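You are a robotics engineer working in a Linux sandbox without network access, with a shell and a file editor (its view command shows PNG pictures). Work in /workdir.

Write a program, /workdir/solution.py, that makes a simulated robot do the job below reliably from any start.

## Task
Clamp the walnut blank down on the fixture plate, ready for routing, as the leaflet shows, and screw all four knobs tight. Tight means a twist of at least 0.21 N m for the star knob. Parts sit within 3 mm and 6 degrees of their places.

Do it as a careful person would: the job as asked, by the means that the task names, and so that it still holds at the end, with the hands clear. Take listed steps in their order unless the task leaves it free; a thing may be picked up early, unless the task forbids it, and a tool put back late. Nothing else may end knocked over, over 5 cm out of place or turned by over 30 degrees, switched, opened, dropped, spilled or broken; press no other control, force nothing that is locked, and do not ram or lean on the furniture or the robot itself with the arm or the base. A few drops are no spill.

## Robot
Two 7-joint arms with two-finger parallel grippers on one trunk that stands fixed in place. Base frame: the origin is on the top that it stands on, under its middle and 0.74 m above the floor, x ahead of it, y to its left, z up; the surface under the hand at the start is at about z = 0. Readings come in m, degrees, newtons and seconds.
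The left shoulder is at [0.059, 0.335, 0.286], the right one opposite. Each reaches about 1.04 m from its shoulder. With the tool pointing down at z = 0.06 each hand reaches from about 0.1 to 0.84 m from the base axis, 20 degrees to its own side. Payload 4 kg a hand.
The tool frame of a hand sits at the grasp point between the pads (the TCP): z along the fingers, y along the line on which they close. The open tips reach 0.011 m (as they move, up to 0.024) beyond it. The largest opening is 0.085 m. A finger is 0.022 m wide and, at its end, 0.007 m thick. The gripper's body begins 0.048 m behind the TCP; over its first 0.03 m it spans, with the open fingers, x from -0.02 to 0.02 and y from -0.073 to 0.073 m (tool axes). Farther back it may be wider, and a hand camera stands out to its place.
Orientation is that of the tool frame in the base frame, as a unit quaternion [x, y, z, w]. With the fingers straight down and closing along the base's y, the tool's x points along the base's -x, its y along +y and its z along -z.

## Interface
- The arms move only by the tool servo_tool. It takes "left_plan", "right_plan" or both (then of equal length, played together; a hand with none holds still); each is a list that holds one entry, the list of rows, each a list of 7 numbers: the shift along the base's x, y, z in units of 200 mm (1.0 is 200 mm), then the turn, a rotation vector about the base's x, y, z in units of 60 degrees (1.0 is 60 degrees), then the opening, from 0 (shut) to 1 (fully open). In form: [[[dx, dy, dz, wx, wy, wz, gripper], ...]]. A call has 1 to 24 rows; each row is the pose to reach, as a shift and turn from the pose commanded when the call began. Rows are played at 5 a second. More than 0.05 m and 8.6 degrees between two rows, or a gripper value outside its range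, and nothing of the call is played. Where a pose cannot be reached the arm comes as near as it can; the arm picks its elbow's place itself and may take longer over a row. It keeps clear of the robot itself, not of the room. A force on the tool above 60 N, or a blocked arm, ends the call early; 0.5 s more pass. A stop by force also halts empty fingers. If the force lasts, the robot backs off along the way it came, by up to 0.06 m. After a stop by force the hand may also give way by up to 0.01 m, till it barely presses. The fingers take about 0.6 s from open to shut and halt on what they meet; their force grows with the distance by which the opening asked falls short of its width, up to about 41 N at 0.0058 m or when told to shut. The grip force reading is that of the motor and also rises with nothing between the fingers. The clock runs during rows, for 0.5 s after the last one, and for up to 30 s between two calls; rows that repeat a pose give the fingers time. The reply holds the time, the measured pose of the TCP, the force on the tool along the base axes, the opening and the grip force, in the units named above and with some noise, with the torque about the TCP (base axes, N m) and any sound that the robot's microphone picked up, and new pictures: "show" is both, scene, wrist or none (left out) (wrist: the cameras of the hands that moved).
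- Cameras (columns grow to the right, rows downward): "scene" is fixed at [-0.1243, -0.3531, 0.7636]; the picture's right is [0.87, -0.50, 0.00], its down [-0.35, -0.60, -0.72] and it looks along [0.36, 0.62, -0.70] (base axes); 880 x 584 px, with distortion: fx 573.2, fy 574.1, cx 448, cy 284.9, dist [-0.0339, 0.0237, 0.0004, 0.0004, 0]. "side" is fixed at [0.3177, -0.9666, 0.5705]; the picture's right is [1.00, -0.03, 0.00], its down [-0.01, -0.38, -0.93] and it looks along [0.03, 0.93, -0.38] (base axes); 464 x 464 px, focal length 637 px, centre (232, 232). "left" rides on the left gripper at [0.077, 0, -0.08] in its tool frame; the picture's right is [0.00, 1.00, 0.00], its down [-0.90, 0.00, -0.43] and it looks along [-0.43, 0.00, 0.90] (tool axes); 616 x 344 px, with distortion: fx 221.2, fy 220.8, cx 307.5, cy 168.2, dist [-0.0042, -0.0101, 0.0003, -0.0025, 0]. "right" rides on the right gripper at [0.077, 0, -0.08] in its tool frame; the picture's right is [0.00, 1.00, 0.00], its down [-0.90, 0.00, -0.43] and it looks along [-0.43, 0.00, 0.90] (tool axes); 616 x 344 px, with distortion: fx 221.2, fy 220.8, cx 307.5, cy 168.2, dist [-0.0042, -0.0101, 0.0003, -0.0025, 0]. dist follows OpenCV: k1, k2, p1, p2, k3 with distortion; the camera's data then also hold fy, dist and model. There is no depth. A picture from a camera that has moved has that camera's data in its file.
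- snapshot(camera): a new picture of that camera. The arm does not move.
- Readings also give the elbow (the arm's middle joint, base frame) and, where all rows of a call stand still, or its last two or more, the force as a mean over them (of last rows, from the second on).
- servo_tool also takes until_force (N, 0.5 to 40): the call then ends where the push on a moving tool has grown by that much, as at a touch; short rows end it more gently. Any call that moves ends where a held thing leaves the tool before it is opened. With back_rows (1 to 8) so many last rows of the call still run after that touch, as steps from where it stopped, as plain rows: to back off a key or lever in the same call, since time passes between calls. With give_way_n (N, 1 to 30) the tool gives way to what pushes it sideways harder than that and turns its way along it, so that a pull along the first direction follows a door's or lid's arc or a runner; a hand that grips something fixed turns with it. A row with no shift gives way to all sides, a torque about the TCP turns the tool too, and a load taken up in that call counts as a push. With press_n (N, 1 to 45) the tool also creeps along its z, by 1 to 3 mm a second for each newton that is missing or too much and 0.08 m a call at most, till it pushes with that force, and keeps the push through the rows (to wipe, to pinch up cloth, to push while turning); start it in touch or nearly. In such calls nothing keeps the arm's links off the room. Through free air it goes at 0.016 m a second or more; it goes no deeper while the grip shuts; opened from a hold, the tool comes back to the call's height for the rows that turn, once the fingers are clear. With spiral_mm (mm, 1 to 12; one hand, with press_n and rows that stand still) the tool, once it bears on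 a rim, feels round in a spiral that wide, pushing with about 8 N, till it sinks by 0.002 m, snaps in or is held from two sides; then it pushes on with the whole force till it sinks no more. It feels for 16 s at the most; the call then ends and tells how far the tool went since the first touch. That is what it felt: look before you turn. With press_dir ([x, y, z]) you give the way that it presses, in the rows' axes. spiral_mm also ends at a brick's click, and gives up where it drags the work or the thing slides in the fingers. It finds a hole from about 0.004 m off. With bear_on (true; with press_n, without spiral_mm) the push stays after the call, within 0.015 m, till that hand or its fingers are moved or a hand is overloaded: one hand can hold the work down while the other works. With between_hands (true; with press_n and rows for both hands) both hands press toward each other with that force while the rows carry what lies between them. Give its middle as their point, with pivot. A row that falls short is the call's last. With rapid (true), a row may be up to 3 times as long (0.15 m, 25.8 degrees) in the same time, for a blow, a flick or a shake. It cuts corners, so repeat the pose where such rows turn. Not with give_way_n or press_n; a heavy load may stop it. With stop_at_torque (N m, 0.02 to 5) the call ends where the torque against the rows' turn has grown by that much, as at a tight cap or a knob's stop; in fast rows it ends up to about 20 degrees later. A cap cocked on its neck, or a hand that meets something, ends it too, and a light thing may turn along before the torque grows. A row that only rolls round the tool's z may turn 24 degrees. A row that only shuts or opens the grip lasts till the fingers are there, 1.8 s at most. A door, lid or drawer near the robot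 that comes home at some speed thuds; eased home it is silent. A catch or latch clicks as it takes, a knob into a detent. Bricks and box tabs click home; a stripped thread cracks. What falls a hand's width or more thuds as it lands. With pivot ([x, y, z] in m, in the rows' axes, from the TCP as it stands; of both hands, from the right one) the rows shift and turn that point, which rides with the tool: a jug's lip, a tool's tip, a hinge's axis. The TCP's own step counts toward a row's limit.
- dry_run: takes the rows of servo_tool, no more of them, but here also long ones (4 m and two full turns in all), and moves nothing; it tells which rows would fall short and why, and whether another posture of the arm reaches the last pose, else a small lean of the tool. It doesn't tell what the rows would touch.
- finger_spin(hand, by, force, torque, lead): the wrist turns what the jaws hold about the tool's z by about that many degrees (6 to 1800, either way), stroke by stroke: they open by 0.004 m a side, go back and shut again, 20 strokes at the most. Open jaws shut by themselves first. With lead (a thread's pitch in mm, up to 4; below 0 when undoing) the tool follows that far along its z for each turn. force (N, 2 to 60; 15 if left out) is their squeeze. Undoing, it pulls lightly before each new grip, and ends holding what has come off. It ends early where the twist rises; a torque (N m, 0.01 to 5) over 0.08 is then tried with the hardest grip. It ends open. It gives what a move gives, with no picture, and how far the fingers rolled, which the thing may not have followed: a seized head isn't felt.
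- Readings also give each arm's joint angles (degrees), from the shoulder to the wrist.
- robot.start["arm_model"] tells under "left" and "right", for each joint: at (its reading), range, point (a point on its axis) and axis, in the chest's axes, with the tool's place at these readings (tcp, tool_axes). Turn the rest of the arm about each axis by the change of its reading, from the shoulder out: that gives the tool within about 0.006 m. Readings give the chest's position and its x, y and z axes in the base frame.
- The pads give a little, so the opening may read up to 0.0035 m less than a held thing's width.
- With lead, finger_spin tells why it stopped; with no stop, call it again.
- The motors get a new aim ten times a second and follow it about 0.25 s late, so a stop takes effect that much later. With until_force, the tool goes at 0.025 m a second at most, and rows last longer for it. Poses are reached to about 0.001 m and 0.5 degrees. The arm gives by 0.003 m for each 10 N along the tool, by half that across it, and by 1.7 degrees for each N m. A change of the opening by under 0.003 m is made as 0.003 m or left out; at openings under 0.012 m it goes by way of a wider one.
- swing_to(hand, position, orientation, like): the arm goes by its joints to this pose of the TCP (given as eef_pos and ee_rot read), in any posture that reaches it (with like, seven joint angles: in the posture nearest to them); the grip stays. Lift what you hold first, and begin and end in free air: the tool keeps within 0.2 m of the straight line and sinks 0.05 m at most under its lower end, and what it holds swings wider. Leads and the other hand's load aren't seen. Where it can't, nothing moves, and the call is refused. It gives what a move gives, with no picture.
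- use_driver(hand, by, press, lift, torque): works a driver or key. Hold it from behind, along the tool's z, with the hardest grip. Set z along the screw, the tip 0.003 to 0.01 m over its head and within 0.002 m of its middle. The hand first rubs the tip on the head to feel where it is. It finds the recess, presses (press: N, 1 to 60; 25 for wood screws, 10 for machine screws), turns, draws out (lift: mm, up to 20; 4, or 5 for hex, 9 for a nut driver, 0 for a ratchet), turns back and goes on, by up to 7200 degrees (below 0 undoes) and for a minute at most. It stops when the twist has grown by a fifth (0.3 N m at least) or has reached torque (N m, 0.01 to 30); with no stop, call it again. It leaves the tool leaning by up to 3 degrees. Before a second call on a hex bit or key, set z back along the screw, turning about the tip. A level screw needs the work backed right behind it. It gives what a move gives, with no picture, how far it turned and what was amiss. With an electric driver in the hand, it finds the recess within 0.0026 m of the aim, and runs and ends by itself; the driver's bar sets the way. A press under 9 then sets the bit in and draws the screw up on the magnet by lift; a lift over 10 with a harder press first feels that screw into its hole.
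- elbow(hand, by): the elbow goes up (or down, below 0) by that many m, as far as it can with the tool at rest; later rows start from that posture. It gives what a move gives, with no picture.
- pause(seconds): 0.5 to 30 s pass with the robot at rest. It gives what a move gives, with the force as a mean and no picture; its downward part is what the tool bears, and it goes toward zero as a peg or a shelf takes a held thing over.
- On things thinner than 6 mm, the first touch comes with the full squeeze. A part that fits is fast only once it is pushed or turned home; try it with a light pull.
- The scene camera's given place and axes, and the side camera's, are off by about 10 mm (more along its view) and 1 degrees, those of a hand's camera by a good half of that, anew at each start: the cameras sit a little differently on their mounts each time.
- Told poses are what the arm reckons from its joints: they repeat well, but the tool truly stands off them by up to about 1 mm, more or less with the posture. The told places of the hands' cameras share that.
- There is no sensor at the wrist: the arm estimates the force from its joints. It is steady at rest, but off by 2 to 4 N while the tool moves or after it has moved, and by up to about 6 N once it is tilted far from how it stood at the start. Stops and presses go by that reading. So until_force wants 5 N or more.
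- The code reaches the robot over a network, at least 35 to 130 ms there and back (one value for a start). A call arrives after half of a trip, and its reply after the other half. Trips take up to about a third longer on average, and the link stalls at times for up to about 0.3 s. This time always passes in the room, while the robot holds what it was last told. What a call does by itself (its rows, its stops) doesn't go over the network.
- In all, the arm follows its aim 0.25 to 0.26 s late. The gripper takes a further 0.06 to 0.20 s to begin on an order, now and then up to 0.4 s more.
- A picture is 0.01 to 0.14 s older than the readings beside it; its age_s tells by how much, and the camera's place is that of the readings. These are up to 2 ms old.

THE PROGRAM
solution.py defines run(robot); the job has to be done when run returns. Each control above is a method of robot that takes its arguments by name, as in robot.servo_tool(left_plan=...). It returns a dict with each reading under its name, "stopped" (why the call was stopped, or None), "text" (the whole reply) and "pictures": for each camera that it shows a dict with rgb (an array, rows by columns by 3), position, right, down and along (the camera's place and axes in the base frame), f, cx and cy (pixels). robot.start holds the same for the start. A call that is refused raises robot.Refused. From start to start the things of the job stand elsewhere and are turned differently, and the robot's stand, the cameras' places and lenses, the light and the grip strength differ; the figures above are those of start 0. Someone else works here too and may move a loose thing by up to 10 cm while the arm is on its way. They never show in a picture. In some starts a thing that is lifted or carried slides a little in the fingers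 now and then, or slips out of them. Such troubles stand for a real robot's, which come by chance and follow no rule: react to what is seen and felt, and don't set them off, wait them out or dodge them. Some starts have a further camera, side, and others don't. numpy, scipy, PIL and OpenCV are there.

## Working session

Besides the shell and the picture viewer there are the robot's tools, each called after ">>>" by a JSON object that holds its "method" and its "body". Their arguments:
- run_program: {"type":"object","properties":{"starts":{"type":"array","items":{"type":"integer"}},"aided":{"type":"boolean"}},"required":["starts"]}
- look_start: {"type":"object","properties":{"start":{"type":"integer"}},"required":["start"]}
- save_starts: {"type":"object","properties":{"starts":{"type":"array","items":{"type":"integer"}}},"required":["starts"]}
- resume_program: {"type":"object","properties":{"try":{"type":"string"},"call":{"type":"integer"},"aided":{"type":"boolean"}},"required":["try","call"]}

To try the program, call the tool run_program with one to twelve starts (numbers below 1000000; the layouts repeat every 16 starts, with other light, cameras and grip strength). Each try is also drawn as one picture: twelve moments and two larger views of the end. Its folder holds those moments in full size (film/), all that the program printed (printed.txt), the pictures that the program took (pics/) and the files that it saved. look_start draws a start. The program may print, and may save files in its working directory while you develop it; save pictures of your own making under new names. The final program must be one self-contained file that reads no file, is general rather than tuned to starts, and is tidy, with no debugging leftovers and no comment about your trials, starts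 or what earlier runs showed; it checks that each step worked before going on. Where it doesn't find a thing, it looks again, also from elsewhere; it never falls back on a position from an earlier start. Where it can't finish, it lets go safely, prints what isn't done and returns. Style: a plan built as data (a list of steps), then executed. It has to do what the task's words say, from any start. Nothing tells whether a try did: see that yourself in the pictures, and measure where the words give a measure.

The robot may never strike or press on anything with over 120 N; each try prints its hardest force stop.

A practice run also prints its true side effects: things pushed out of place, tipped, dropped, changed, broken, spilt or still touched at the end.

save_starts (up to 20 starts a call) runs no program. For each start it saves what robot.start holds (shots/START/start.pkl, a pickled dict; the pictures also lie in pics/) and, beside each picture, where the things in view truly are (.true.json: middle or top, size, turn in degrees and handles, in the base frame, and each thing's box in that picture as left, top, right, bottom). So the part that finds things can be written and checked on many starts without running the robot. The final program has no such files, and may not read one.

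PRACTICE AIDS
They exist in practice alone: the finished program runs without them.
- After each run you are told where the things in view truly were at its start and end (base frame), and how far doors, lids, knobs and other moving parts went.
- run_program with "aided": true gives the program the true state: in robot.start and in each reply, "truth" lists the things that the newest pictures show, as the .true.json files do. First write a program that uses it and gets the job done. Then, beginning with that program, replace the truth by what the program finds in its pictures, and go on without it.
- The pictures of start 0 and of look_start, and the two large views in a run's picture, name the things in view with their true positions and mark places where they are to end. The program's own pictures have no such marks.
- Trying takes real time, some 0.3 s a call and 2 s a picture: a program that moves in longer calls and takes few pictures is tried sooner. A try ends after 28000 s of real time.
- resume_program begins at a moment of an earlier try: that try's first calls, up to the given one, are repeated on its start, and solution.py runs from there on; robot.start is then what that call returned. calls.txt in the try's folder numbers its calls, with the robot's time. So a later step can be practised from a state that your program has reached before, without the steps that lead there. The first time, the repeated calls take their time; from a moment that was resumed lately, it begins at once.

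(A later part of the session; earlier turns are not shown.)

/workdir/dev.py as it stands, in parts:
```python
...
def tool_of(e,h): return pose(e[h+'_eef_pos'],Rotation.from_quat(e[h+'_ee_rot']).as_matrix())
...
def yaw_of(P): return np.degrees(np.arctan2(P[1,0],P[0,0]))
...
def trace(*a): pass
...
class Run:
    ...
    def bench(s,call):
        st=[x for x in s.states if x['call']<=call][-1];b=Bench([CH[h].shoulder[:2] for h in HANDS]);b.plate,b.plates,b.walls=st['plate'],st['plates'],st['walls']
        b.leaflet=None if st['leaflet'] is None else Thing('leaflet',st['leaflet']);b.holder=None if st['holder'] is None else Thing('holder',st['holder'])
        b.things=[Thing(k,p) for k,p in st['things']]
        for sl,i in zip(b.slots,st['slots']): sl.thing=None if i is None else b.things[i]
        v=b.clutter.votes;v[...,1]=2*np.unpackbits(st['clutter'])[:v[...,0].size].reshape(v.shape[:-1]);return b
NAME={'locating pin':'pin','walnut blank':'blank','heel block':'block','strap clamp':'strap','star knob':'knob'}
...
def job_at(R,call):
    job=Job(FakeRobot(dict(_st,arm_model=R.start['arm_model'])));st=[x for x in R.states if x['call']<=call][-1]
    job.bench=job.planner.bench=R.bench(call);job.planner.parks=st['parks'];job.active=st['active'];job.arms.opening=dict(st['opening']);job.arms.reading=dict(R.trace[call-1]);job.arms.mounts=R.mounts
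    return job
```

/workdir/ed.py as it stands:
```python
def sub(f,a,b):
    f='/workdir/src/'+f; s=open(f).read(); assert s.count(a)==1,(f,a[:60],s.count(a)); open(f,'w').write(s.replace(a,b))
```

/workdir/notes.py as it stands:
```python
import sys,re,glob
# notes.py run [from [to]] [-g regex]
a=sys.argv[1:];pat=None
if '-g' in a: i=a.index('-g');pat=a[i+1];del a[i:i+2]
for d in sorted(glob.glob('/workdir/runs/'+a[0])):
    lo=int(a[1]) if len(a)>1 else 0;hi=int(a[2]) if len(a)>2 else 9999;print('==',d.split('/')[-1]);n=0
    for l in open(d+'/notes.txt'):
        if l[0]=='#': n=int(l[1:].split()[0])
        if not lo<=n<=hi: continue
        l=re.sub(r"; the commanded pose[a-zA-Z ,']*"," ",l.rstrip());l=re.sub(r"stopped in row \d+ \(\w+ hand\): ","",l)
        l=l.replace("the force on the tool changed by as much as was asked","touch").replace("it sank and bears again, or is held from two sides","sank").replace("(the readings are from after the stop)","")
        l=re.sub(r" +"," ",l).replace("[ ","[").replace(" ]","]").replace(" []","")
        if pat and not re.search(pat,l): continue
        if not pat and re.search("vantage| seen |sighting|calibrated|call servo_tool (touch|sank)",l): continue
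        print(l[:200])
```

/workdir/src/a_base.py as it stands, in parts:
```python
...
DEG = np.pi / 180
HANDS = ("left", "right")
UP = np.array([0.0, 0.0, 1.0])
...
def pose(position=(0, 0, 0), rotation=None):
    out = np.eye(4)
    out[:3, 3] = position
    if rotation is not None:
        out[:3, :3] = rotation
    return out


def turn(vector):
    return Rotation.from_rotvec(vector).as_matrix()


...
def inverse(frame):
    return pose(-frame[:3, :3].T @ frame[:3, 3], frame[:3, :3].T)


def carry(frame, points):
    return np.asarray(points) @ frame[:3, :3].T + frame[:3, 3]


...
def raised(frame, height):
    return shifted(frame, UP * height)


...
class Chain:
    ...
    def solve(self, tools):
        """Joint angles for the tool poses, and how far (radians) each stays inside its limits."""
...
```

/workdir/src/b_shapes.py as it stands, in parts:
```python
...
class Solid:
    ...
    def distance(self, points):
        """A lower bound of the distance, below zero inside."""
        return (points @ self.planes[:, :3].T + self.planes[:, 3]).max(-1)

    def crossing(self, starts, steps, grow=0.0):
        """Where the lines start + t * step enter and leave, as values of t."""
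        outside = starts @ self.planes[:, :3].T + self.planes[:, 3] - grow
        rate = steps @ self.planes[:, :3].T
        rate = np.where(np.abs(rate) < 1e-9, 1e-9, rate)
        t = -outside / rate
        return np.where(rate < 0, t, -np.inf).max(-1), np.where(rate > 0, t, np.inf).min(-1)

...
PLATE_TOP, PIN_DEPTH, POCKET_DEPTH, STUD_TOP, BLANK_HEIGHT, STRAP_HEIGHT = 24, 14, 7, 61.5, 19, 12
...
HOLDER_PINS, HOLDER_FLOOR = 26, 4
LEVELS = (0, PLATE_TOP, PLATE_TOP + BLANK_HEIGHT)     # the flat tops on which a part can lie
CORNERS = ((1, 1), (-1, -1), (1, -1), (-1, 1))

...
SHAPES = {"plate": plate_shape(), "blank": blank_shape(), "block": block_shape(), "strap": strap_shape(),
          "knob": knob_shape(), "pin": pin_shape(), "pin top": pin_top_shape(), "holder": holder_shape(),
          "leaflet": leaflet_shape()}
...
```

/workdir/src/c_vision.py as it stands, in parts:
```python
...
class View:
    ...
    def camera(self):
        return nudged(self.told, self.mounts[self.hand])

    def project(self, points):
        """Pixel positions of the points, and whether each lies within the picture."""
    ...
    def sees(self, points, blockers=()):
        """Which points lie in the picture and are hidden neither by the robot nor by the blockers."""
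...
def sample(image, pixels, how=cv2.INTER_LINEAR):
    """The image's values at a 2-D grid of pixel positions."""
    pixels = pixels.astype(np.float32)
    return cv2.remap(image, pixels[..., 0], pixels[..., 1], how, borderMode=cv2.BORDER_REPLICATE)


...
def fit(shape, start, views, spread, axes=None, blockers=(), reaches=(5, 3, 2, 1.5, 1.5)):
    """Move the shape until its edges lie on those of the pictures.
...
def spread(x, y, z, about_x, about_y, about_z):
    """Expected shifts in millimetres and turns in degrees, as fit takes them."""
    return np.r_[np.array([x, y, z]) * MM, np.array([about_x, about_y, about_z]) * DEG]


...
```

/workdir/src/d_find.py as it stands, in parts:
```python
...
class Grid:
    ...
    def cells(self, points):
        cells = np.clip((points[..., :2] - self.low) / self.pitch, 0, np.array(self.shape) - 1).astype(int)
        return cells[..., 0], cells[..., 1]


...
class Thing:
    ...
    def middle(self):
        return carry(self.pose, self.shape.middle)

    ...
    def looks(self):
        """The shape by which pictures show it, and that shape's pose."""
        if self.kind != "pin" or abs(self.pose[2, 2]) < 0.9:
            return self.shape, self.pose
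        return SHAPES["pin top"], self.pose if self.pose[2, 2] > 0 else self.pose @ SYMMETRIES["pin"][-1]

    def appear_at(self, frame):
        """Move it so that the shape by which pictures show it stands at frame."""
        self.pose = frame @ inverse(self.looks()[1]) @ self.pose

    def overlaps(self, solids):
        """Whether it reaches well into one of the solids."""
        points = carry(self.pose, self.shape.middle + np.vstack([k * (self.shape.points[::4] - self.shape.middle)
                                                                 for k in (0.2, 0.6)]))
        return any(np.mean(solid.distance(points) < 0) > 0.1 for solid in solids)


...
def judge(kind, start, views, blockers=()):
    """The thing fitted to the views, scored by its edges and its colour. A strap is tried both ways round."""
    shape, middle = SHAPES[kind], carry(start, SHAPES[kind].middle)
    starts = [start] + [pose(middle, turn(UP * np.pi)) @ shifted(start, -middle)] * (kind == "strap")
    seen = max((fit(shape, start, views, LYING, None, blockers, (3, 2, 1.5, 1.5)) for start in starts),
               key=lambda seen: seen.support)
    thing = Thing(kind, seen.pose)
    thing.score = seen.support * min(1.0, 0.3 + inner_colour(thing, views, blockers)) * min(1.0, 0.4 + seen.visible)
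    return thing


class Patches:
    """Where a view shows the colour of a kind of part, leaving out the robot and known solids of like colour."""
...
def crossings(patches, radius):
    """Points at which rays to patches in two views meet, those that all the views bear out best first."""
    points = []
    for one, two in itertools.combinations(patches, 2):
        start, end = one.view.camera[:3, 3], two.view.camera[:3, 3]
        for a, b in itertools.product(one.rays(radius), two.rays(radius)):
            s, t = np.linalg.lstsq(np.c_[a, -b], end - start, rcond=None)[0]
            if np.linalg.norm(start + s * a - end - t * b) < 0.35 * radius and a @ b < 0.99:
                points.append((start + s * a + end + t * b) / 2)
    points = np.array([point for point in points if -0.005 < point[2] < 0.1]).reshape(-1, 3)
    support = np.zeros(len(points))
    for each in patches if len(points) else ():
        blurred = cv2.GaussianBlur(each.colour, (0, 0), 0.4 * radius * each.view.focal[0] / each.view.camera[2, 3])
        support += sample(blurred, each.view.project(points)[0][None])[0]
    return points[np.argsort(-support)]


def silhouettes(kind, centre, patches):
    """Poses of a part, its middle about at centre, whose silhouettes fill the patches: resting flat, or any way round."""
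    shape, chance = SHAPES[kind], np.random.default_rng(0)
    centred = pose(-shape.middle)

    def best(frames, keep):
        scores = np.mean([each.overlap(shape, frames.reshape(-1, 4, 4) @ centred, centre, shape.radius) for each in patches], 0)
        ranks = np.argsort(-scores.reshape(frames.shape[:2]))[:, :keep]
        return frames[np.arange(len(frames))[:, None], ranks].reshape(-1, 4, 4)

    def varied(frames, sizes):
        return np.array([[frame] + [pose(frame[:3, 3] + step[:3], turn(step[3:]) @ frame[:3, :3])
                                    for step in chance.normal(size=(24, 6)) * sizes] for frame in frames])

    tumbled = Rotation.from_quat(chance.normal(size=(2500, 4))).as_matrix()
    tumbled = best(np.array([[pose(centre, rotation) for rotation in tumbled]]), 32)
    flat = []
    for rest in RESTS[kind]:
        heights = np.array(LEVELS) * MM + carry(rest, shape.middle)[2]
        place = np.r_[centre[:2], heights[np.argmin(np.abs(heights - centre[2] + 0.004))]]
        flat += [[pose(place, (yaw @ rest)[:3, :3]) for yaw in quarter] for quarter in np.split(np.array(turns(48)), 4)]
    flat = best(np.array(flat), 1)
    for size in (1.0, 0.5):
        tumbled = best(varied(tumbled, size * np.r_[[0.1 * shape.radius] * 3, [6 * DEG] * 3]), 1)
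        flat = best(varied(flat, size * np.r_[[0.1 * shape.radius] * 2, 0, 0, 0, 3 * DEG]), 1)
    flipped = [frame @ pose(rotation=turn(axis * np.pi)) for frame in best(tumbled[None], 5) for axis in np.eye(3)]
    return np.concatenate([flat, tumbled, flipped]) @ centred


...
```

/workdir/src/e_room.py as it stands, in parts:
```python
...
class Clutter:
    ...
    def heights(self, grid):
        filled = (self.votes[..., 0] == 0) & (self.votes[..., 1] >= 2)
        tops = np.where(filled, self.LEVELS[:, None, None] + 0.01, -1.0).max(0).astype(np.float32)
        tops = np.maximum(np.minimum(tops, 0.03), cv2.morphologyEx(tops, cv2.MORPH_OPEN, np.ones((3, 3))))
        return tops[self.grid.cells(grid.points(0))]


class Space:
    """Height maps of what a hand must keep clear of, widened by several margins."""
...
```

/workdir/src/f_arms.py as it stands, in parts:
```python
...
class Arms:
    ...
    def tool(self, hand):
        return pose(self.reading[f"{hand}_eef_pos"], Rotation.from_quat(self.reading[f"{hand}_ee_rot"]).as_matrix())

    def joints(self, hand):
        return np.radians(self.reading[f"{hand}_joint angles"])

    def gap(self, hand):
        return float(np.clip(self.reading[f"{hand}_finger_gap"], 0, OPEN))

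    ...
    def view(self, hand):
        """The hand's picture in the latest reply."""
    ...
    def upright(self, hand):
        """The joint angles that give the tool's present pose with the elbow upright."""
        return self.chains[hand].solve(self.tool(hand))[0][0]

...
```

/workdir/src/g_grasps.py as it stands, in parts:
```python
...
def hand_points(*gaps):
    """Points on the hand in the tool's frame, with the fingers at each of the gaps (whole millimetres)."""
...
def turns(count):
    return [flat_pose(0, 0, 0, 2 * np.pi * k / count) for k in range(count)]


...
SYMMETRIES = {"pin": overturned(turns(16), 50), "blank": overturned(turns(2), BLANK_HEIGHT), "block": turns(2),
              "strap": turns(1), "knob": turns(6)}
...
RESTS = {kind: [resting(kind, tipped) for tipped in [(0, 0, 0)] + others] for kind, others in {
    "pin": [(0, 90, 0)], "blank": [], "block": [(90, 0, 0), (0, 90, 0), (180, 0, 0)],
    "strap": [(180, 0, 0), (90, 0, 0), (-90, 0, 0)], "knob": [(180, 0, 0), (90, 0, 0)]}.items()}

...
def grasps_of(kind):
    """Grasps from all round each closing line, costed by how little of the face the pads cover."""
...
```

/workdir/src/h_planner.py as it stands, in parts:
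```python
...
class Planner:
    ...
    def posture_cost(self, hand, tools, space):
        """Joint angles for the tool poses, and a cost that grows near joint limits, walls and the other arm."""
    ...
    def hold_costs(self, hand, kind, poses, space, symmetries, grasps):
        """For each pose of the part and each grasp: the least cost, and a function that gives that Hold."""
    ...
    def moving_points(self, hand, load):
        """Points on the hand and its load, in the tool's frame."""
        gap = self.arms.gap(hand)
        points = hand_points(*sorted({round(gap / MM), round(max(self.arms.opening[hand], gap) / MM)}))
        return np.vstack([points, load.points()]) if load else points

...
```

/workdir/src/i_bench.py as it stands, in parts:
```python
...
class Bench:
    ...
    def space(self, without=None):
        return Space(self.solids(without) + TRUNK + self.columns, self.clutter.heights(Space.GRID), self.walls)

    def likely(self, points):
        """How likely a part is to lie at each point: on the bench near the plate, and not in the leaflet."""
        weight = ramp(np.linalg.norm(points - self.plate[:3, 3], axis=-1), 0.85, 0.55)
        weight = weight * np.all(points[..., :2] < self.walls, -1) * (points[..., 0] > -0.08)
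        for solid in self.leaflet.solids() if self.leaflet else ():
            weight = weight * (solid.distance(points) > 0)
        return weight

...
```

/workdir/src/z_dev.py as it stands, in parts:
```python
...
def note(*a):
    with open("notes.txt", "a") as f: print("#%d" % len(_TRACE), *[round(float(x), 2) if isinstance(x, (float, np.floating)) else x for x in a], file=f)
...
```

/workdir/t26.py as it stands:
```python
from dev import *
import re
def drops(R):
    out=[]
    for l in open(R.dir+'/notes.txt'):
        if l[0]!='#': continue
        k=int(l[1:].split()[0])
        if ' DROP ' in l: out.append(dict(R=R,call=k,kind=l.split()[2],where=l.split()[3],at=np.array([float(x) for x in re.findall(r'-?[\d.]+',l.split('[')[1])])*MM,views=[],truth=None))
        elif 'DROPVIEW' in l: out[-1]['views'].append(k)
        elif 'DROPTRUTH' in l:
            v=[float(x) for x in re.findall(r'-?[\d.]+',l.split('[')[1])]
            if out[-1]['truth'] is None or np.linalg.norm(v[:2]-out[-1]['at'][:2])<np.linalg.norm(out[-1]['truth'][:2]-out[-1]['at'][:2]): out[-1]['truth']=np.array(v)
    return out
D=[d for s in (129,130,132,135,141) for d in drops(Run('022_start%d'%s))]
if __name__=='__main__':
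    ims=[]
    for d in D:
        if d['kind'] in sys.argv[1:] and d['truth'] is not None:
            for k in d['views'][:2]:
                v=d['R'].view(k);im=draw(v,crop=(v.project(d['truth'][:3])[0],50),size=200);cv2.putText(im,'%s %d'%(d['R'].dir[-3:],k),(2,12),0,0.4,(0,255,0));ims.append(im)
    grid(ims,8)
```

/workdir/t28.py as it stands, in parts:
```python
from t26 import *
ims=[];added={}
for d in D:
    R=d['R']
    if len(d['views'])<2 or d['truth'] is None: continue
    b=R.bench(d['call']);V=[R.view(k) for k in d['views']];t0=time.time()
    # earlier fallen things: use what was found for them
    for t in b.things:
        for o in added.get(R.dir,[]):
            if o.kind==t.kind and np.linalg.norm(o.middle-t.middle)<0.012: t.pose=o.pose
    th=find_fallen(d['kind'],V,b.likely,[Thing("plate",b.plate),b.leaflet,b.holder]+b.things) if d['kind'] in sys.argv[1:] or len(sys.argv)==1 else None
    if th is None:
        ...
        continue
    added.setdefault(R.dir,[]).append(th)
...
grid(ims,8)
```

```bash
cd /workdir && python3 - <<'E'
from ed import sub
sub('b_shapes.py','''LEVELS = (0, PLATE_TOP, PLATE_TOP + BLANK_HEIGHT)     # the flat tops on which a part can lie
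''','')
sub('g_grasps.py','''"knob": [(180, 0, 0), (90, 0, 0)]}''','''"knob": [(180, 0, 0), (90, 0, 0), (64, 0, 0)]}''')
s=open('src/d_find.py').read()
i=s.index('def silhouettes');s=s[:i]+'''def silhouettes(kind, centre, floor, patches):
    """Poses of a part about centre whose silhouettes fill the patches: some flat on the floor, some any way round."""
    shape, chance = SHAPES[kind], np.random.default_rng(0)
    centred = pose(-shape.middle)

    def best(frames, keep):
        scores = np.mean([each.overlap(shape, frames.reshape(-1, 4, 4) @ centred, centre, shape.radius) for each in patches], 0)
        ranks = np.argsort(-scores.reshape(frames.shape[:2]))[:, :keep]
        return frames[np.arange(len(frames))[:, None], ranks].reshape(-1, 4, 4)

    def varied(frames, sizes):
        return np.array([[frame] + [pose(frame[:3, 3] + step[:3], turn(step[3:]) @ frame[:3, :3])
                                    for step in chance.normal(size=(24, 6)) * sizes] for frame in frames])

    tumbled = Rotation.from_quat(chance.normal(size=(2500, 4))).as_matrix()
    tumbled = best(np.array([[pose(centre, rotation) for rotation in tumbled]]), 32)
    flat = best(np.array([[pose((*centre[:2], floor)) @ yaw @ rest @ inverse(centred) for yaw in quarter]
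                          for rest in RESTS[kind] for quarter in np.split(np.array(turns(48)), 4)]), 1)
    for size in (1.0, 0.5):
        tumbled = best(varied(tumbled, size * np.r_[[0.1 * shape.radius] * 3, [6 * DEG] * 3]), 1)
        flat = best(varied(flat, size * np.r_[[0.1 * shape.radius] * 2, 0, 0, 0, 3 * DEG]), 1)
    flipped = [frame @ pose(rotation=turn(axis * np.pi)) for frame in best(tumbled[None], 5) for axis in np.eye(3)]
    return flat @ centred, np.concatenate([tumbled, flipped]) @ centred


def fallen_at(kind, centre, patches, solids):
    """The part that best explains the patches round centre. A flat rest is favoured, and hanging in the air is not."""
    shape, things = SHAPES[kind], []
    spans = [solid.crossing(centre * [1, 1, 0], UP) for solid in solids]
    floor = max([0.0] + [top for bottom, top in spans if bottom < top < centre[2] + 0.003])
    flat, tumbled = silhouettes(kind, centre, floor, patches)
    starts = [(frame, spread(4, 4, 0.5, 0.2, 0.2, 5), 1.15) for frame in flat]
    starts += [(frame, spread(4, 4, 4, 5, 5, 5), 1.0) for frame in tumbled]
    starts += [(pose(centre - UP * 0.05), spread(3, 3, 3, 0.1, 0.1, 0.1), 1.15)] * int(kind == "pin" and centre[2] > 0.042)
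    for frame, loose, favour in starts:
        thing = Thing(kind, frame)
        look, start = thing.looks()
        seen = fit(look, start, [each.view for each in patches], loose, None, (), (4, 3, 2, 1.5))
        thing.appear_at(seen.pose)
        overlap = np.mean([each.overlap(look, seen.pose[None], centre, shape.radius) for each in patches])
        points = carry(thing.pose, shape.points)
        aloft = min([abs(points[:, 2].min())] + [max(solid.distance(points).min(), 0) for solid in solids])
        thing.score = favour * seen.support * overlap ** 0.7 / (1 + (aloft / 0.008) ** 2)
        thing.why = (seen.support, overlap, aloft * 1000, favour)  # DEV
        if min(solid.distance(thing.middle) for solid in solids) > 0:
            things.append(thing)
    return max(things, key=lambda thing: thing.score, default=None)


def find_fallen(kind, views, likely, known):
    """A part of that kind, lying any way round on anything, as two or more views show it best; or None."""
    solids = [solid for thing in known for solid in thing.solids()]
    alike = [solid for thing in known if thing.kind == kind for solid in thing.solids()]
    patches, found, tried = [Patches(view, kind, solids) for view in views], [], []
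    for centre in sorted(crossings(patches, SHAPES[kind].radius), key=lambda centre: -likely(centre).round(1)):
        seeing = [each for each in patches if each.view.sees(centre[None])[0]]
        apart = [np.linalg.norm(centre - other) - 0.008 for other in tried] + [solid.distance(centre) for solid in alike]
        if len(tried) < 5 and len(seeing) > 1 and likely(centre) and min(apart, default=1) > 0.005:
            tried.append(centre)
            found.append(fallen_at(kind, centre, seeing, solids))
            note("     candidate", kind, centre * 1000, found[-1] and (round(found[-1].score, 2), np.array(found[-1].why)))  # DEV
    return max(filter(None, found), key=lambda thing: thing.score * likely(thing.middle), default=None)
'''
s=s.replace('''    thing = Thing(kind, seen.pose)
    thing.score = seen.support * min(1.0''','''    thing = Thing(kind, raised(seen.pose, middle[2] - carry(seen.pose, shape.middle)[2]))
    thing.score = seen.support * min(1.0''')
open('src/d_find.py','w').write(s)
E
sed -i 's/V,b.likely,\[/V,lambda p:b.likely(p)*(1-0.3*ramp(np.linalg.norm((p-d["at"])[:2]),0.08,0.2)),[/' t28.py
(OMP_NUM_THREADS=1 python3 t28.py pin knob > v/o1.txt 2>&1 & OMP_NUM_THREADS=1 python3 t28.py block strap blank > v/o2.txt 2>&1; wait); cat v/o1.txt v/o2.txt
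```

```text
129 39 pin score 0.44 [0.63 0.5  0.09 1.15] err [-1.3  -0.14 -0.09] tilt 0 / 0 7s
129 117 pin score 0.35 [0.45 0.57 0.09 1.15] err [ -4.95  -2.88 -11.91] tilt 90 / 90 3s
129 132 knob score 0.61 [0.67 0.71 0.   1.15] err [ 0.01 -0.61  0.14] tilt 90 / 90 8s
129 174 knob score 0.05 [0.37 0.04 0.   1.15] err [-239.06  284.66    0.01] tilt 64 / 0 9s
130 50 pin score 0.38 [0.52 0.63 0.   1.  ] err [ 0.09 -1.33 -3.  ] tilt 121 / 60 1s
130 95 knob score 0.61 [0.68 0.7  0.17 1.15] err [  48.1  -176.07    1.26] tilt 90 / 0 8s
130 126 pin score 0.36 [0.47 0.68 0.   1.  ] err [-1.59 -0.69 -1.73] tilt 78 / 90 3s
130 145 knob score 0.37 [0.49 0.67 0.   1.  ] err [-1.51 -3.72 -1.76] tilt 106 / 98 6s
130 190 knob score 0.63 [0.76 0.62 0.   1.15] err [ 0.5  -0.73  0.18] tilt 180 / 180 8s
132 39 pin score 0.32 [0.4  0.59 0.   1.15] err [-5.03 -9.09 -3.97] tilt 0 / 26 6s
132 81 knob score 0.60 [0.66 0.71 0.   1.15] err [0.08 0.49 0.08] tilt 90 / 90 9s
135 45 pin score 0.44 [0.47 0.75 0.   1.15] err [ 0.64 -1.19  0.13] tilt 90 / 90 3s
135 103 pin score 0.36 [0.52 0.63 3.63 1.15] err [-0.58  0.7   3.24] tilt 0 / 0 6s
135 115 knob score 0.57 [0.63 0.71 0.51 1.15] err [-0.82 -0.21  0.27] tilt 90 / 90 9s
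141 45 pin score 0.49 [0.52 0.76 0.   1.15] err [ 0.53 -0.9  -0.55] tilt 90 / 90 4s
141 86 knob score 0.61 [0.7  0.67 0.17 1.15] err [-0.33 -0.15  0.05] tilt 64 / 64 5s
141 117 pin score 0.44 [0.55 0.74 0.   1.  ] err [-2.81 -1.46 -4.78] tilt 93 / 90 6s
141 133 knob score 0.46 [0.47 0.79 0.   1.15] err [ 1.99 -1.83 -2.53] tilt 0 / 35 10s
129 52 block score 0.86 [0.82 0.87 0.13 1.15] err [-0.18  0.22  0.16] tilt 90 / 90 5s
129 71 strap score 0.76 [0.75 0.84 0.68 1.15] err [-0.33 -0.26  0.74] tilt 180 / 180 5s
129 99 block score 0.74 [0.78 0.76 0.39 1.15] err [-1.1  -1.4  -0.09] tilt 180 / 180 8s
129 162 block score 0.76 [0.78 0.81 1.27 1.15] err [-0.01 -1.05  0.78] tilt 180 / 180 7s
129 189 strap score 0.72 [0.69 0.88 0.55 1.15] err [ 0.01 -0.45  0.74] tilt 180 / 180 4s
129 202 blank score 0.54 [0.6  0.86 0.   1.  ] err [ 0.16  0.69 -2.69] tilt 149 / 29 1s
130 80 strap score 0.85 [0.87 0.81 0.66 1.15] err [ 1.02 -0.84  0.69] tilt 180 / 180 1s
130 108 block score 0.64 [0.74 0.66 0.22 1.15] err [-0.42 -0.24 -0.7 ] tilt 0 / 0 7s
130 173 block score 0.70 [0.76 0.88 0.   1.  ] err [ 0.19 -0.25 -0.07] tilt 58 / 58 5s
130 203 strap score 0.71 [0.79 0.87 0.   1.  ] err [-0.19  0.29  1.31] tilt 20 / 20 4s
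130 218 blank score 0.58 [0.69 0.78 0.   1.  ] err [-1.44 -1.13 -0.05] tilt 4 / 4 2s
132 54 block score 0.85 [0.8  0.91 0.73 1.15] err [ 0.16 -0.51  0.79] tilt 90 / 90 8s
132 66 strap score 0.82 [0.78 0.89 0.24 1.15] err [-0.34  0.25 -0.18] tilt 180 / 180 6s
132 94 block score 0.70 [0.72 0.79 0.16 1.15] err [-0.37 -0.3   0.39] tilt 90 / 90 8s
135 57 block score 0.77 [0.83 0.76 0.71 1.15] err [ 0.14 -0.25  0.78] tilt 90 / 90 5s
135 72 strap score 0.66 [0.75 0.82 0.   1.  ] err [-0.05 -0.84  0.26] tilt 19 / 20 7s
135 88 block score 0.83 [0.79 0.88 0.46 1.15] err [-0.51 -0.75  0.5 ] tilt 90 / 90 9s
135 140 block score 0.84 [0.83 0.84 0.08 1.15] err [-0.02 -0.64 -0.18] tilt 90 / 90 5s
135 164 strap score 0.50 [0.57 0.68 0.   1.15] err [-0.45 -1.11 -0.14] tilt 0 / 0 7s
135 178 blank score 0.46 [0.49 0.76 0.   1.15] err [ 0.01 -1.25 -4.8 ] tilt 0 / 3 8s
141 58 block score 0.90 [0.87 0.87 0.28 1.15] err [ 0.23  0.18 -0.24] tilt 90 / 90 3s
141 71 strap score 0.91 [0.86 0.89 0.84 1.15] err [ 0.2   0.01 -0.83] tilt 0 / 0 3s
141 100 block score 0.67 [0.73 0.72 0.01 1.15] err [-0.5  -0.09  0.01] tilt 90 / 90 6s
141 175 strap score 0.83 [0.88 0.92 0.   1.  ] err [ 0.73  0.5  -1.69] tilt 5 / 0 3s
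141 190 blank score 0.39 [0.42 0.72 0.   1.15] err [  1.13  -2.12 -19.29] tilt 0 / 12 3s
```

```bash
cd /workdir && python3 - <<'E'
from ed import sub
sub('d_find.py','''    points = np.array([point for point in points if -0.005 < point[2] < 0.1]).reshape(-1, 3)
    support = np.zeros(len(points))
    for each in patches if len(points) else ():
        blurred = cv2.GaussianBlur(each.colour, (0, 0), 0.4 * radius * each.view.focal[0] / each.view.camera[2, 3])
        support += sample(blurred, each.view.project(points)[0][None])[0]
    return points[np.argsort(-support)]
''','''    points = np.array([point for point in points if -0.005 < point[2] < 0.1]).reshape(-1, 3)
    if not len(points):
        return points
    colours = np.array([sample(cv2.GaussianBlur(each.colour, (0, 0), 4), each.view.project(points)[0][None])[0]
                        for each in patches])
    seen = np.array([each.view.sees(points) for each in patches])
    support = np.sum((colours - 0.35) * seen, 0)
    return points[np.argsort(-support)[:np.sum(support > 0.1)]]
''')
sub('d_find.py','''    for size in (1.0, 0.5):
        tumbled =''','''    for size in (1.0, 0.5, 0.25):
        tumbled =''')
sub('d_find.py','''    return flat @ centred, np.concatenate([tumbled, flipped]) @ centred''','''    return flat @ centred, np.concatenate([tumbled, flipped, best(flat[None], 4)]) @ centred''')
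sub('d_find.py','''        seen = fit(look, start, [each.view for each in patches], loose, None, (), (4, 3, 2, 1.5))''','''        reaches = (8, 6) * (kind == "blank") + (4, 3, 2, 1.5)
        seen = fit(look, start, [each.view for each in patches], loose, None, (), reaches)''')
E
(OMP_NUM_THREADS=1 python3 t28.py pin knob > v/o1.txt 2>&1 & OMP_NUM_THREADS=1 python3 t28.py blank > v/o2.txt 2>&1; python3 - <<'E'
from dev import *
R=Run('022_start132');job=job_at(R,110);a=job.arms;pl=job.planner
print(a.tool('right'),np.degrees(a.joints('right')),np.degrees(a.upright('right')),a.gap('right'),pl.parks['right'][:3,3])
sp=job.bench.space();pts=pl.moving_points('right',None)
print(sp.overlaps(a.tool('right')[None],pts),pl.posture_cost('right',a.tool('right')[None],sp),a.chains['right'].solve(a.tool('right')))
print(a.tool('left')[:3,3],np.degrees(a.joints('left')))
E
wait); cat v/o1.txt v/o2.txt; python3 notes.py 022_start132 104 112 | cut -c1-150;  python3 notes.py '022_start1[234]*' -g 'no clear way'  | head -0; for r in 129:84 129:147 130:61 130:158 135:150 141:157; do python3 notes.py 022_start${r%:*} $((${r#*:}-1)) ${r#*:} | cut -c1-120;done
```

```text
[[ 0.32  0.93  0.2   0.32]
 [ 0.8  -0.38  0.46 -0.07]
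 [ 0.5   0.01 -0.86  0.11]
 [ 0.    0.    0.    1.  ]] [  20.    20.2  -11.9  144.6 -123.8   16.4  159.4] [  29.57   19.58    0.    145.01 -117.09   20.19  152.81] 0.085 [ 0.16 -0.59  0.33]
(array([[-0.05, -0.05, -0.04, -0.04, -0.04, -1.1 , -1.1 ]], dtype=float32), array([0.1], dtype=float32), array([0.28])) (array([[ 0.52,  0.34,  0.  ,  2.53, -2.04,  0.35,  2.67]]), array([inf])) (array([[ 0.52,  0.34,  0.  ,  2.53, -2.04,  0.35,  2.67]]), array([-0.]))
[0.24 0.54 0.33] [-46.6  -3.8   3.7 105.9  -0.1  78.    0.2]
129 39 pin score 0.44 [0.61 0.51 0.1  1.15] err [-1.08  0.36 -0.1 ] tilt 0 / 0 6s
129 117 pin score 0.34 [0.45 0.56 0.12 1.15] err [ -5.05  -2.97 -11.88] tilt 90 / 90 2s
129 132 knob score 0.61 [0.68 0.7  0.   1.15] err [ 0.   -0.6   0.13] tilt 90 / 90 9s
129 174 knob score 0.74 [0.85 0.68 0.45 1.15] err [-0.35  0.24 -0.04] tilt 0 / 0 2s
130 50 pin score 0.37 [0.51 0.63 0.   1.  ] err [-0.06 -1.45 -2.62] tilt 121 / 60 2s
130 95 knob score 0.61 [0.68 0.7  0.16 1.15] err [  48.1  -176.09    1.25] tilt 90 / 0 3s
130 126 pin score 0.36 [0.47 0.68 0.   1.  ] err [-1.65 -0.81 -1.73] tilt 78 / 90 3s
130 145 knob score 0.39 [0.47 0.63 0.17 1.15] err [-4.49 -3.27 -4.75] tilt 90 / 98 4s
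130 190 knob score 0.62 [0.76 0.62 0.   1.15] err [ 0.47 -0.77  0.12] tilt 180 / 180 10s
132 39 pin score 0.29 [0.36 0.59 0.   1.15] err [-3.83 -8.91 -1.19] tilt 0 / 26 3s
132 81 knob score 0.60 [0.66 0.71 0.03 1.15] err [0.09 0.48 0.05] tilt 90 / 90 8s
135 45 pin score 0.44 [0.47 0.75 0.   1.15] err [ 0.63 -1.06  0.12] tilt 90 / 90 3s
135 103 pin score 0.36 [0.44 0.62 0.18 1.15] err [-0.33  0.99 -0.21] tilt 0 / 0 3s
135 115 knob score 0.57 [0.63 0.71 0.44 1.15] err [-0.79 -0.21  0.2 ] tilt 90 / 90 9s
141 45 pin score 0.50 [0.52 0.76 0.   1.15] err [ 0.53 -0.87 -0.53] tilt 90 / 90 3s
141 86 knob score 0.61 [0.7  0.67 0.18 1.15] err [-0.33 -0.14  0.06] tilt 64 / 64 4s
141 117 pin score 0.44 [0.54 0.73 0.   1.  ] err [-2.83 -1.48 -4.74] tilt 93 / 90 4s
141 133 knob score 0.46 [0.47 0.79 0.   1.15] err [ 1.93 -1.92 -2.5 ] tilt 0 / 35 8s
129 202 blank score 0.71 [0.79 0.87 0.   1.  ] err [-0.65 -0.24  0.34] tilt 149 / 29 3s
130 218 blank score 0.58 [0.69 0.78 0.   1.  ] err [-1.46 -1.13 -0.05] tilt 176 / 4 2s
135 178 blank score 0.61 [0.72 0.79 0.   1.  ] err [ 0.26 -0.75 -0.57] tilt 177 / 3 12s
141 190 blank score 0.63 [0.73 0.8  0.   1.  ] err [-0.26 -0.04 -0.85] tilt 12 / 12 5s
== 022_start132
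#105 at grasp [-0.64 0.05 0.19 0.16 -0.03 -0.1]
#106 gap 12.0 12.0
#106 grasp view pin -0.0 0.6 0.77
#110 DROP pin plate [315.68 -74.68 112.62]
#110 TROUBLE the right arm has no clear way
#110 STEP drop 295.6
#111 TROUBLE the right arm has no clear way
#111 STEP drop 298.4
#111 TROUBLE the right arm has no clear way
#111 STEP drop 298.4
#111 TROUBLE the right arm has no clear way
#111 STEP drop 298.4
#111 TROUBLE the right arm has no clear way
#111 STEP drop 298.4
#111 TROUBLE the right arm has no clear way
#111 STEP drop 298.4
#111 TROUBLE the right arm has no clear way
== 022_start129
#83 gap 29.5 30.0
#83 grasp view knob -0.23 0.87 0.66
#84 TROUBLE the left arm has no clear way
== 022_start129
#146 gap 23.9 24.0
#146 grasp view strap -0.33 0.85 0.77
#147 TROUBLE the left arm has no clear way
== 022_start130
#60 gap 40.0 40.0
#60 grasp view block 0.21 0.69 0.7
#61 TROUBLE the right arm has no clear way
== 022_start130
#157 gap 23.9 24.0
#157 grasp view strap 0.17 0.82 0.78
#158 TROUBLE the left arm has no clear way
== 022_start135
#149 gap 29.5 30.0
#149 grasp view knob 0.27 0.83 0.64
#150 TROUBLE the left arm has no clear way
== 022_start141
#156 gap 40.0 40.0
#156 grasp view block 0.21 0.8 0.7
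#157 TROUBLE the right arm has no clear wayException ignored on flushing sys.stdout:
BrokenPipeError: [Errno 32] Broken pipe
```

```bash
cd /workdir && cat > t29.py <<'E'
from dev import *
R=Run('019_start122');job=job_at(R,183);b=job.bench
cl=b.clutter.heights(Space.GRID)
for k in range(184,192):
    T=tool_of(R.trace[k-1],'right');P=carry(T,hand_points(34));out=[]
    for m in (-12,-8,-4,0,4,8,16):
        K=cv2.getStructuringElement(cv2.MORPH_ELLIPSE,(abs(m)+1,)*2);top=(cv2.dilate if m>0 else cv2.erode)(cl,K)
        d=top[Space.GRID.cells(P)]-P[:,2];out.append(round(d.max()*1e3))
    print(k,T[:3,3]*1e3,out,P[np.argmax(d)]*1e3,R.trace[k-1]['right_ft_force'])
print([ (t['name'],t['centre'],t['size']) for t in R.trace[185].get('truth',[])+R.start['truth'] if t['name'] not in NAME])
x=Space.GRID.points(0)
for xx in np.arange(0.34,0.47,0.01): print('%.2f'%xx,' '.join('%3d'%max(0,cl[Space.GRID.cells(np.array([xx,yy]))]*1e3) for yy in np.arange(-0.50,-0.66,-0.01)))
E
python3 t29.py; grep -h "side effects" -r runs/019_start122/ 2>/dev/null | head -3
```

```text
184 [ 371.3 -499.7  104.8] [-9, 3, 12, 25, 36, 48, 48] [ 390.83 -546.65  125.57] [-2.9, 4.3, 27.1]
185 [ 371.3 -499.7  104.8] [-9, 3, 12, 25, 36, 48, 48] [ 390.83 -546.65  125.57] [-2.9, 4.3, 27.1]
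186 [ 372.4 -499.6  103.6] [-20, 0, 17, 25, 37, 48, 49] [ 391.94 -546.25  125.04] [0.7, 2.7, -0.9]
187 [ 362.9 -497.    91. ] [-28, -9, 3, 14, 36, 49, 61] [ 378.39 -544.85  113.09] [1.1, 1.6, -1.0]
188 [ 362.9 -497.    91. ] [-28, -9, 3, 14, 36, 49, 61] [ 378.39 -544.85  113.09] [1.1, 1.6, -1.0]
189 [ 363.6 -497.4   75.1] [-1052, 6, 17, 29, 51, 64, 76] [ 378.44 -545.11   97.94] [1.3, 0.1, -0.7]
190 [ 364.  -498.2   26.2] [36, 66, 67, 78, 101, 113, 125] [ 378.79 -545.91   49.07] [1.8, 0.7, -1.4]
191 [ 364.1 -498.3   26.4] [36, 65, 67, 77, 112, 113, 125] [ 378.85 -546.01   49.3 ] [2.0, 0.1, -0.4]
[('steel liner', [0.401, -0.578, 0.064], [0.068, 0.067, 0.127]), ('fixture leaflet', [0.584, -0.13, 0.133], [0.42, 0.193, 0.265])]
0.34   0   0   0   0   0   0   0   0   0   0   0   0   0   0   0   0   0
0.35   0   0   0   0   0  30   0   0   0   0   0   0   0   0   0   0   0
0.36   0   0   0   0   0   0   0   0   0   0   0   0   0   0   0   0  30
0.37   0   0   0   0   0   0 150 150 150 138   0   0   0   0   0  30   0
0.38   0   0   0   0   0 150 162 162 150 150 138   0   0   0   0   0   0
0.39   0   0   0   0   0 162 174 174 162 150 150   0   0   0   0   0   0
0.40   0   0   0   0   0 150 162 162 162 150 150 114   0   0   0   0   0
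0.41   0   0   0   0   0 150 162 162 162 150 138 114   0   0   0   0   0
0.42   0   0   0   0   0 138 138 150 150 150 138   0   0   0   0   0   0
0.43   0   0   0   0   0   0   0 138 138 138   0   0   0  30   0  30   0
0.44   0   0   0   0  30  30  30  30   0  30   0   0   0 186 186 186 186
0.45   0   0   0   0   0   0   0   0   0  30   0   0   0 186 186 198 198
0.46   0   0   0   0   0   0   0   0   0   0   0   0   0 198 198 198 198
```

```bash
cd /workdir && cat > t29.py <<'E'
from dev import *
R=Run('019_start122');job=job_at(R,183);b=job.bench
th=min(b.loose('strap'),key=lambda t:t.middle[1]);print(th.middle,yaw_of(th.pose));th.pose[2,3]=0
Space.PENALTIES=(np.inf, 8, 3, 1.5, 0.7, 100, 3)
G=grasps_of('strap')
for h in HANDS:
    c,hold=job.planner.hold_costs(h,'strap',[th.pose],b.space(th),SYMMETRIES['strap'],G)
    for g in np.argsort(c[0])[:6]:
        T=hold(0,g).tool(th.pose);print(h,round(c[0,g],1),G[g].width,T[:3,2],T[:3,0],hold(0,g).opening)
print([(t.kind,(t.middle*1e3).round()) for t in b.loose()])
E
python3 t29.py
```

```text
[ 0.37 -0.5   0.01] -179.30005016621348
left inf 0.024 [ 0. -0. -1.] [1.   0.01 0.  ] 0.0
left inf 0.024 [ 0. -0. -1.] [1.   0.01 0.  ] 0.0
left inf 0.024 [ 0. -0. -1.] [1.   0.01 0.  ] 0.0
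left inf 0.024 [ 0.26  0.   -0.97] [0.97 0.01 0.26] 0.0
left inf 0.024 [ 0.26  0.   -0.97] [0.97 0.01 0.26] 0.0
left inf 0.024 [ 0.26  0.   -0.97] [0.97 0.01 0.26] 0.0
right 104.8 0.024 [-0.26 -0.   -0.97] [ 0.97  0.01 -0.26] 0.034
right 105.3 0.024 [-0.26 -0.   -0.97] [ 0.97  0.01 -0.26] 0.034
right 105.8 0.024 [-0.26 -0.   -0.97] [ 0.97  0.01 -0.26] 0.034
right 106.0 0.024 [-0.26 -0.   -0.97] [ 0.97  0.01 -0.26] 0.034
right 106.2 0.024 [ 0. -0. -1.] [1.   0.01 0.  ] 0.034
right 106.3 0.024 [-0.26 -0.   -0.97] [ 0.97  0.01 -0.26] 0.034
[('strap', array([ 369., -499.,    6.])), ('strap', array([444., -64.,   5.])), ('knob', array([ 347., -415.,   14.])), ('knob', array([ 230., -397.,   14.])), ('knob', array([ 445., -193.,   14.])), ('knob', array([ 144., -142.,   14.]))]
```

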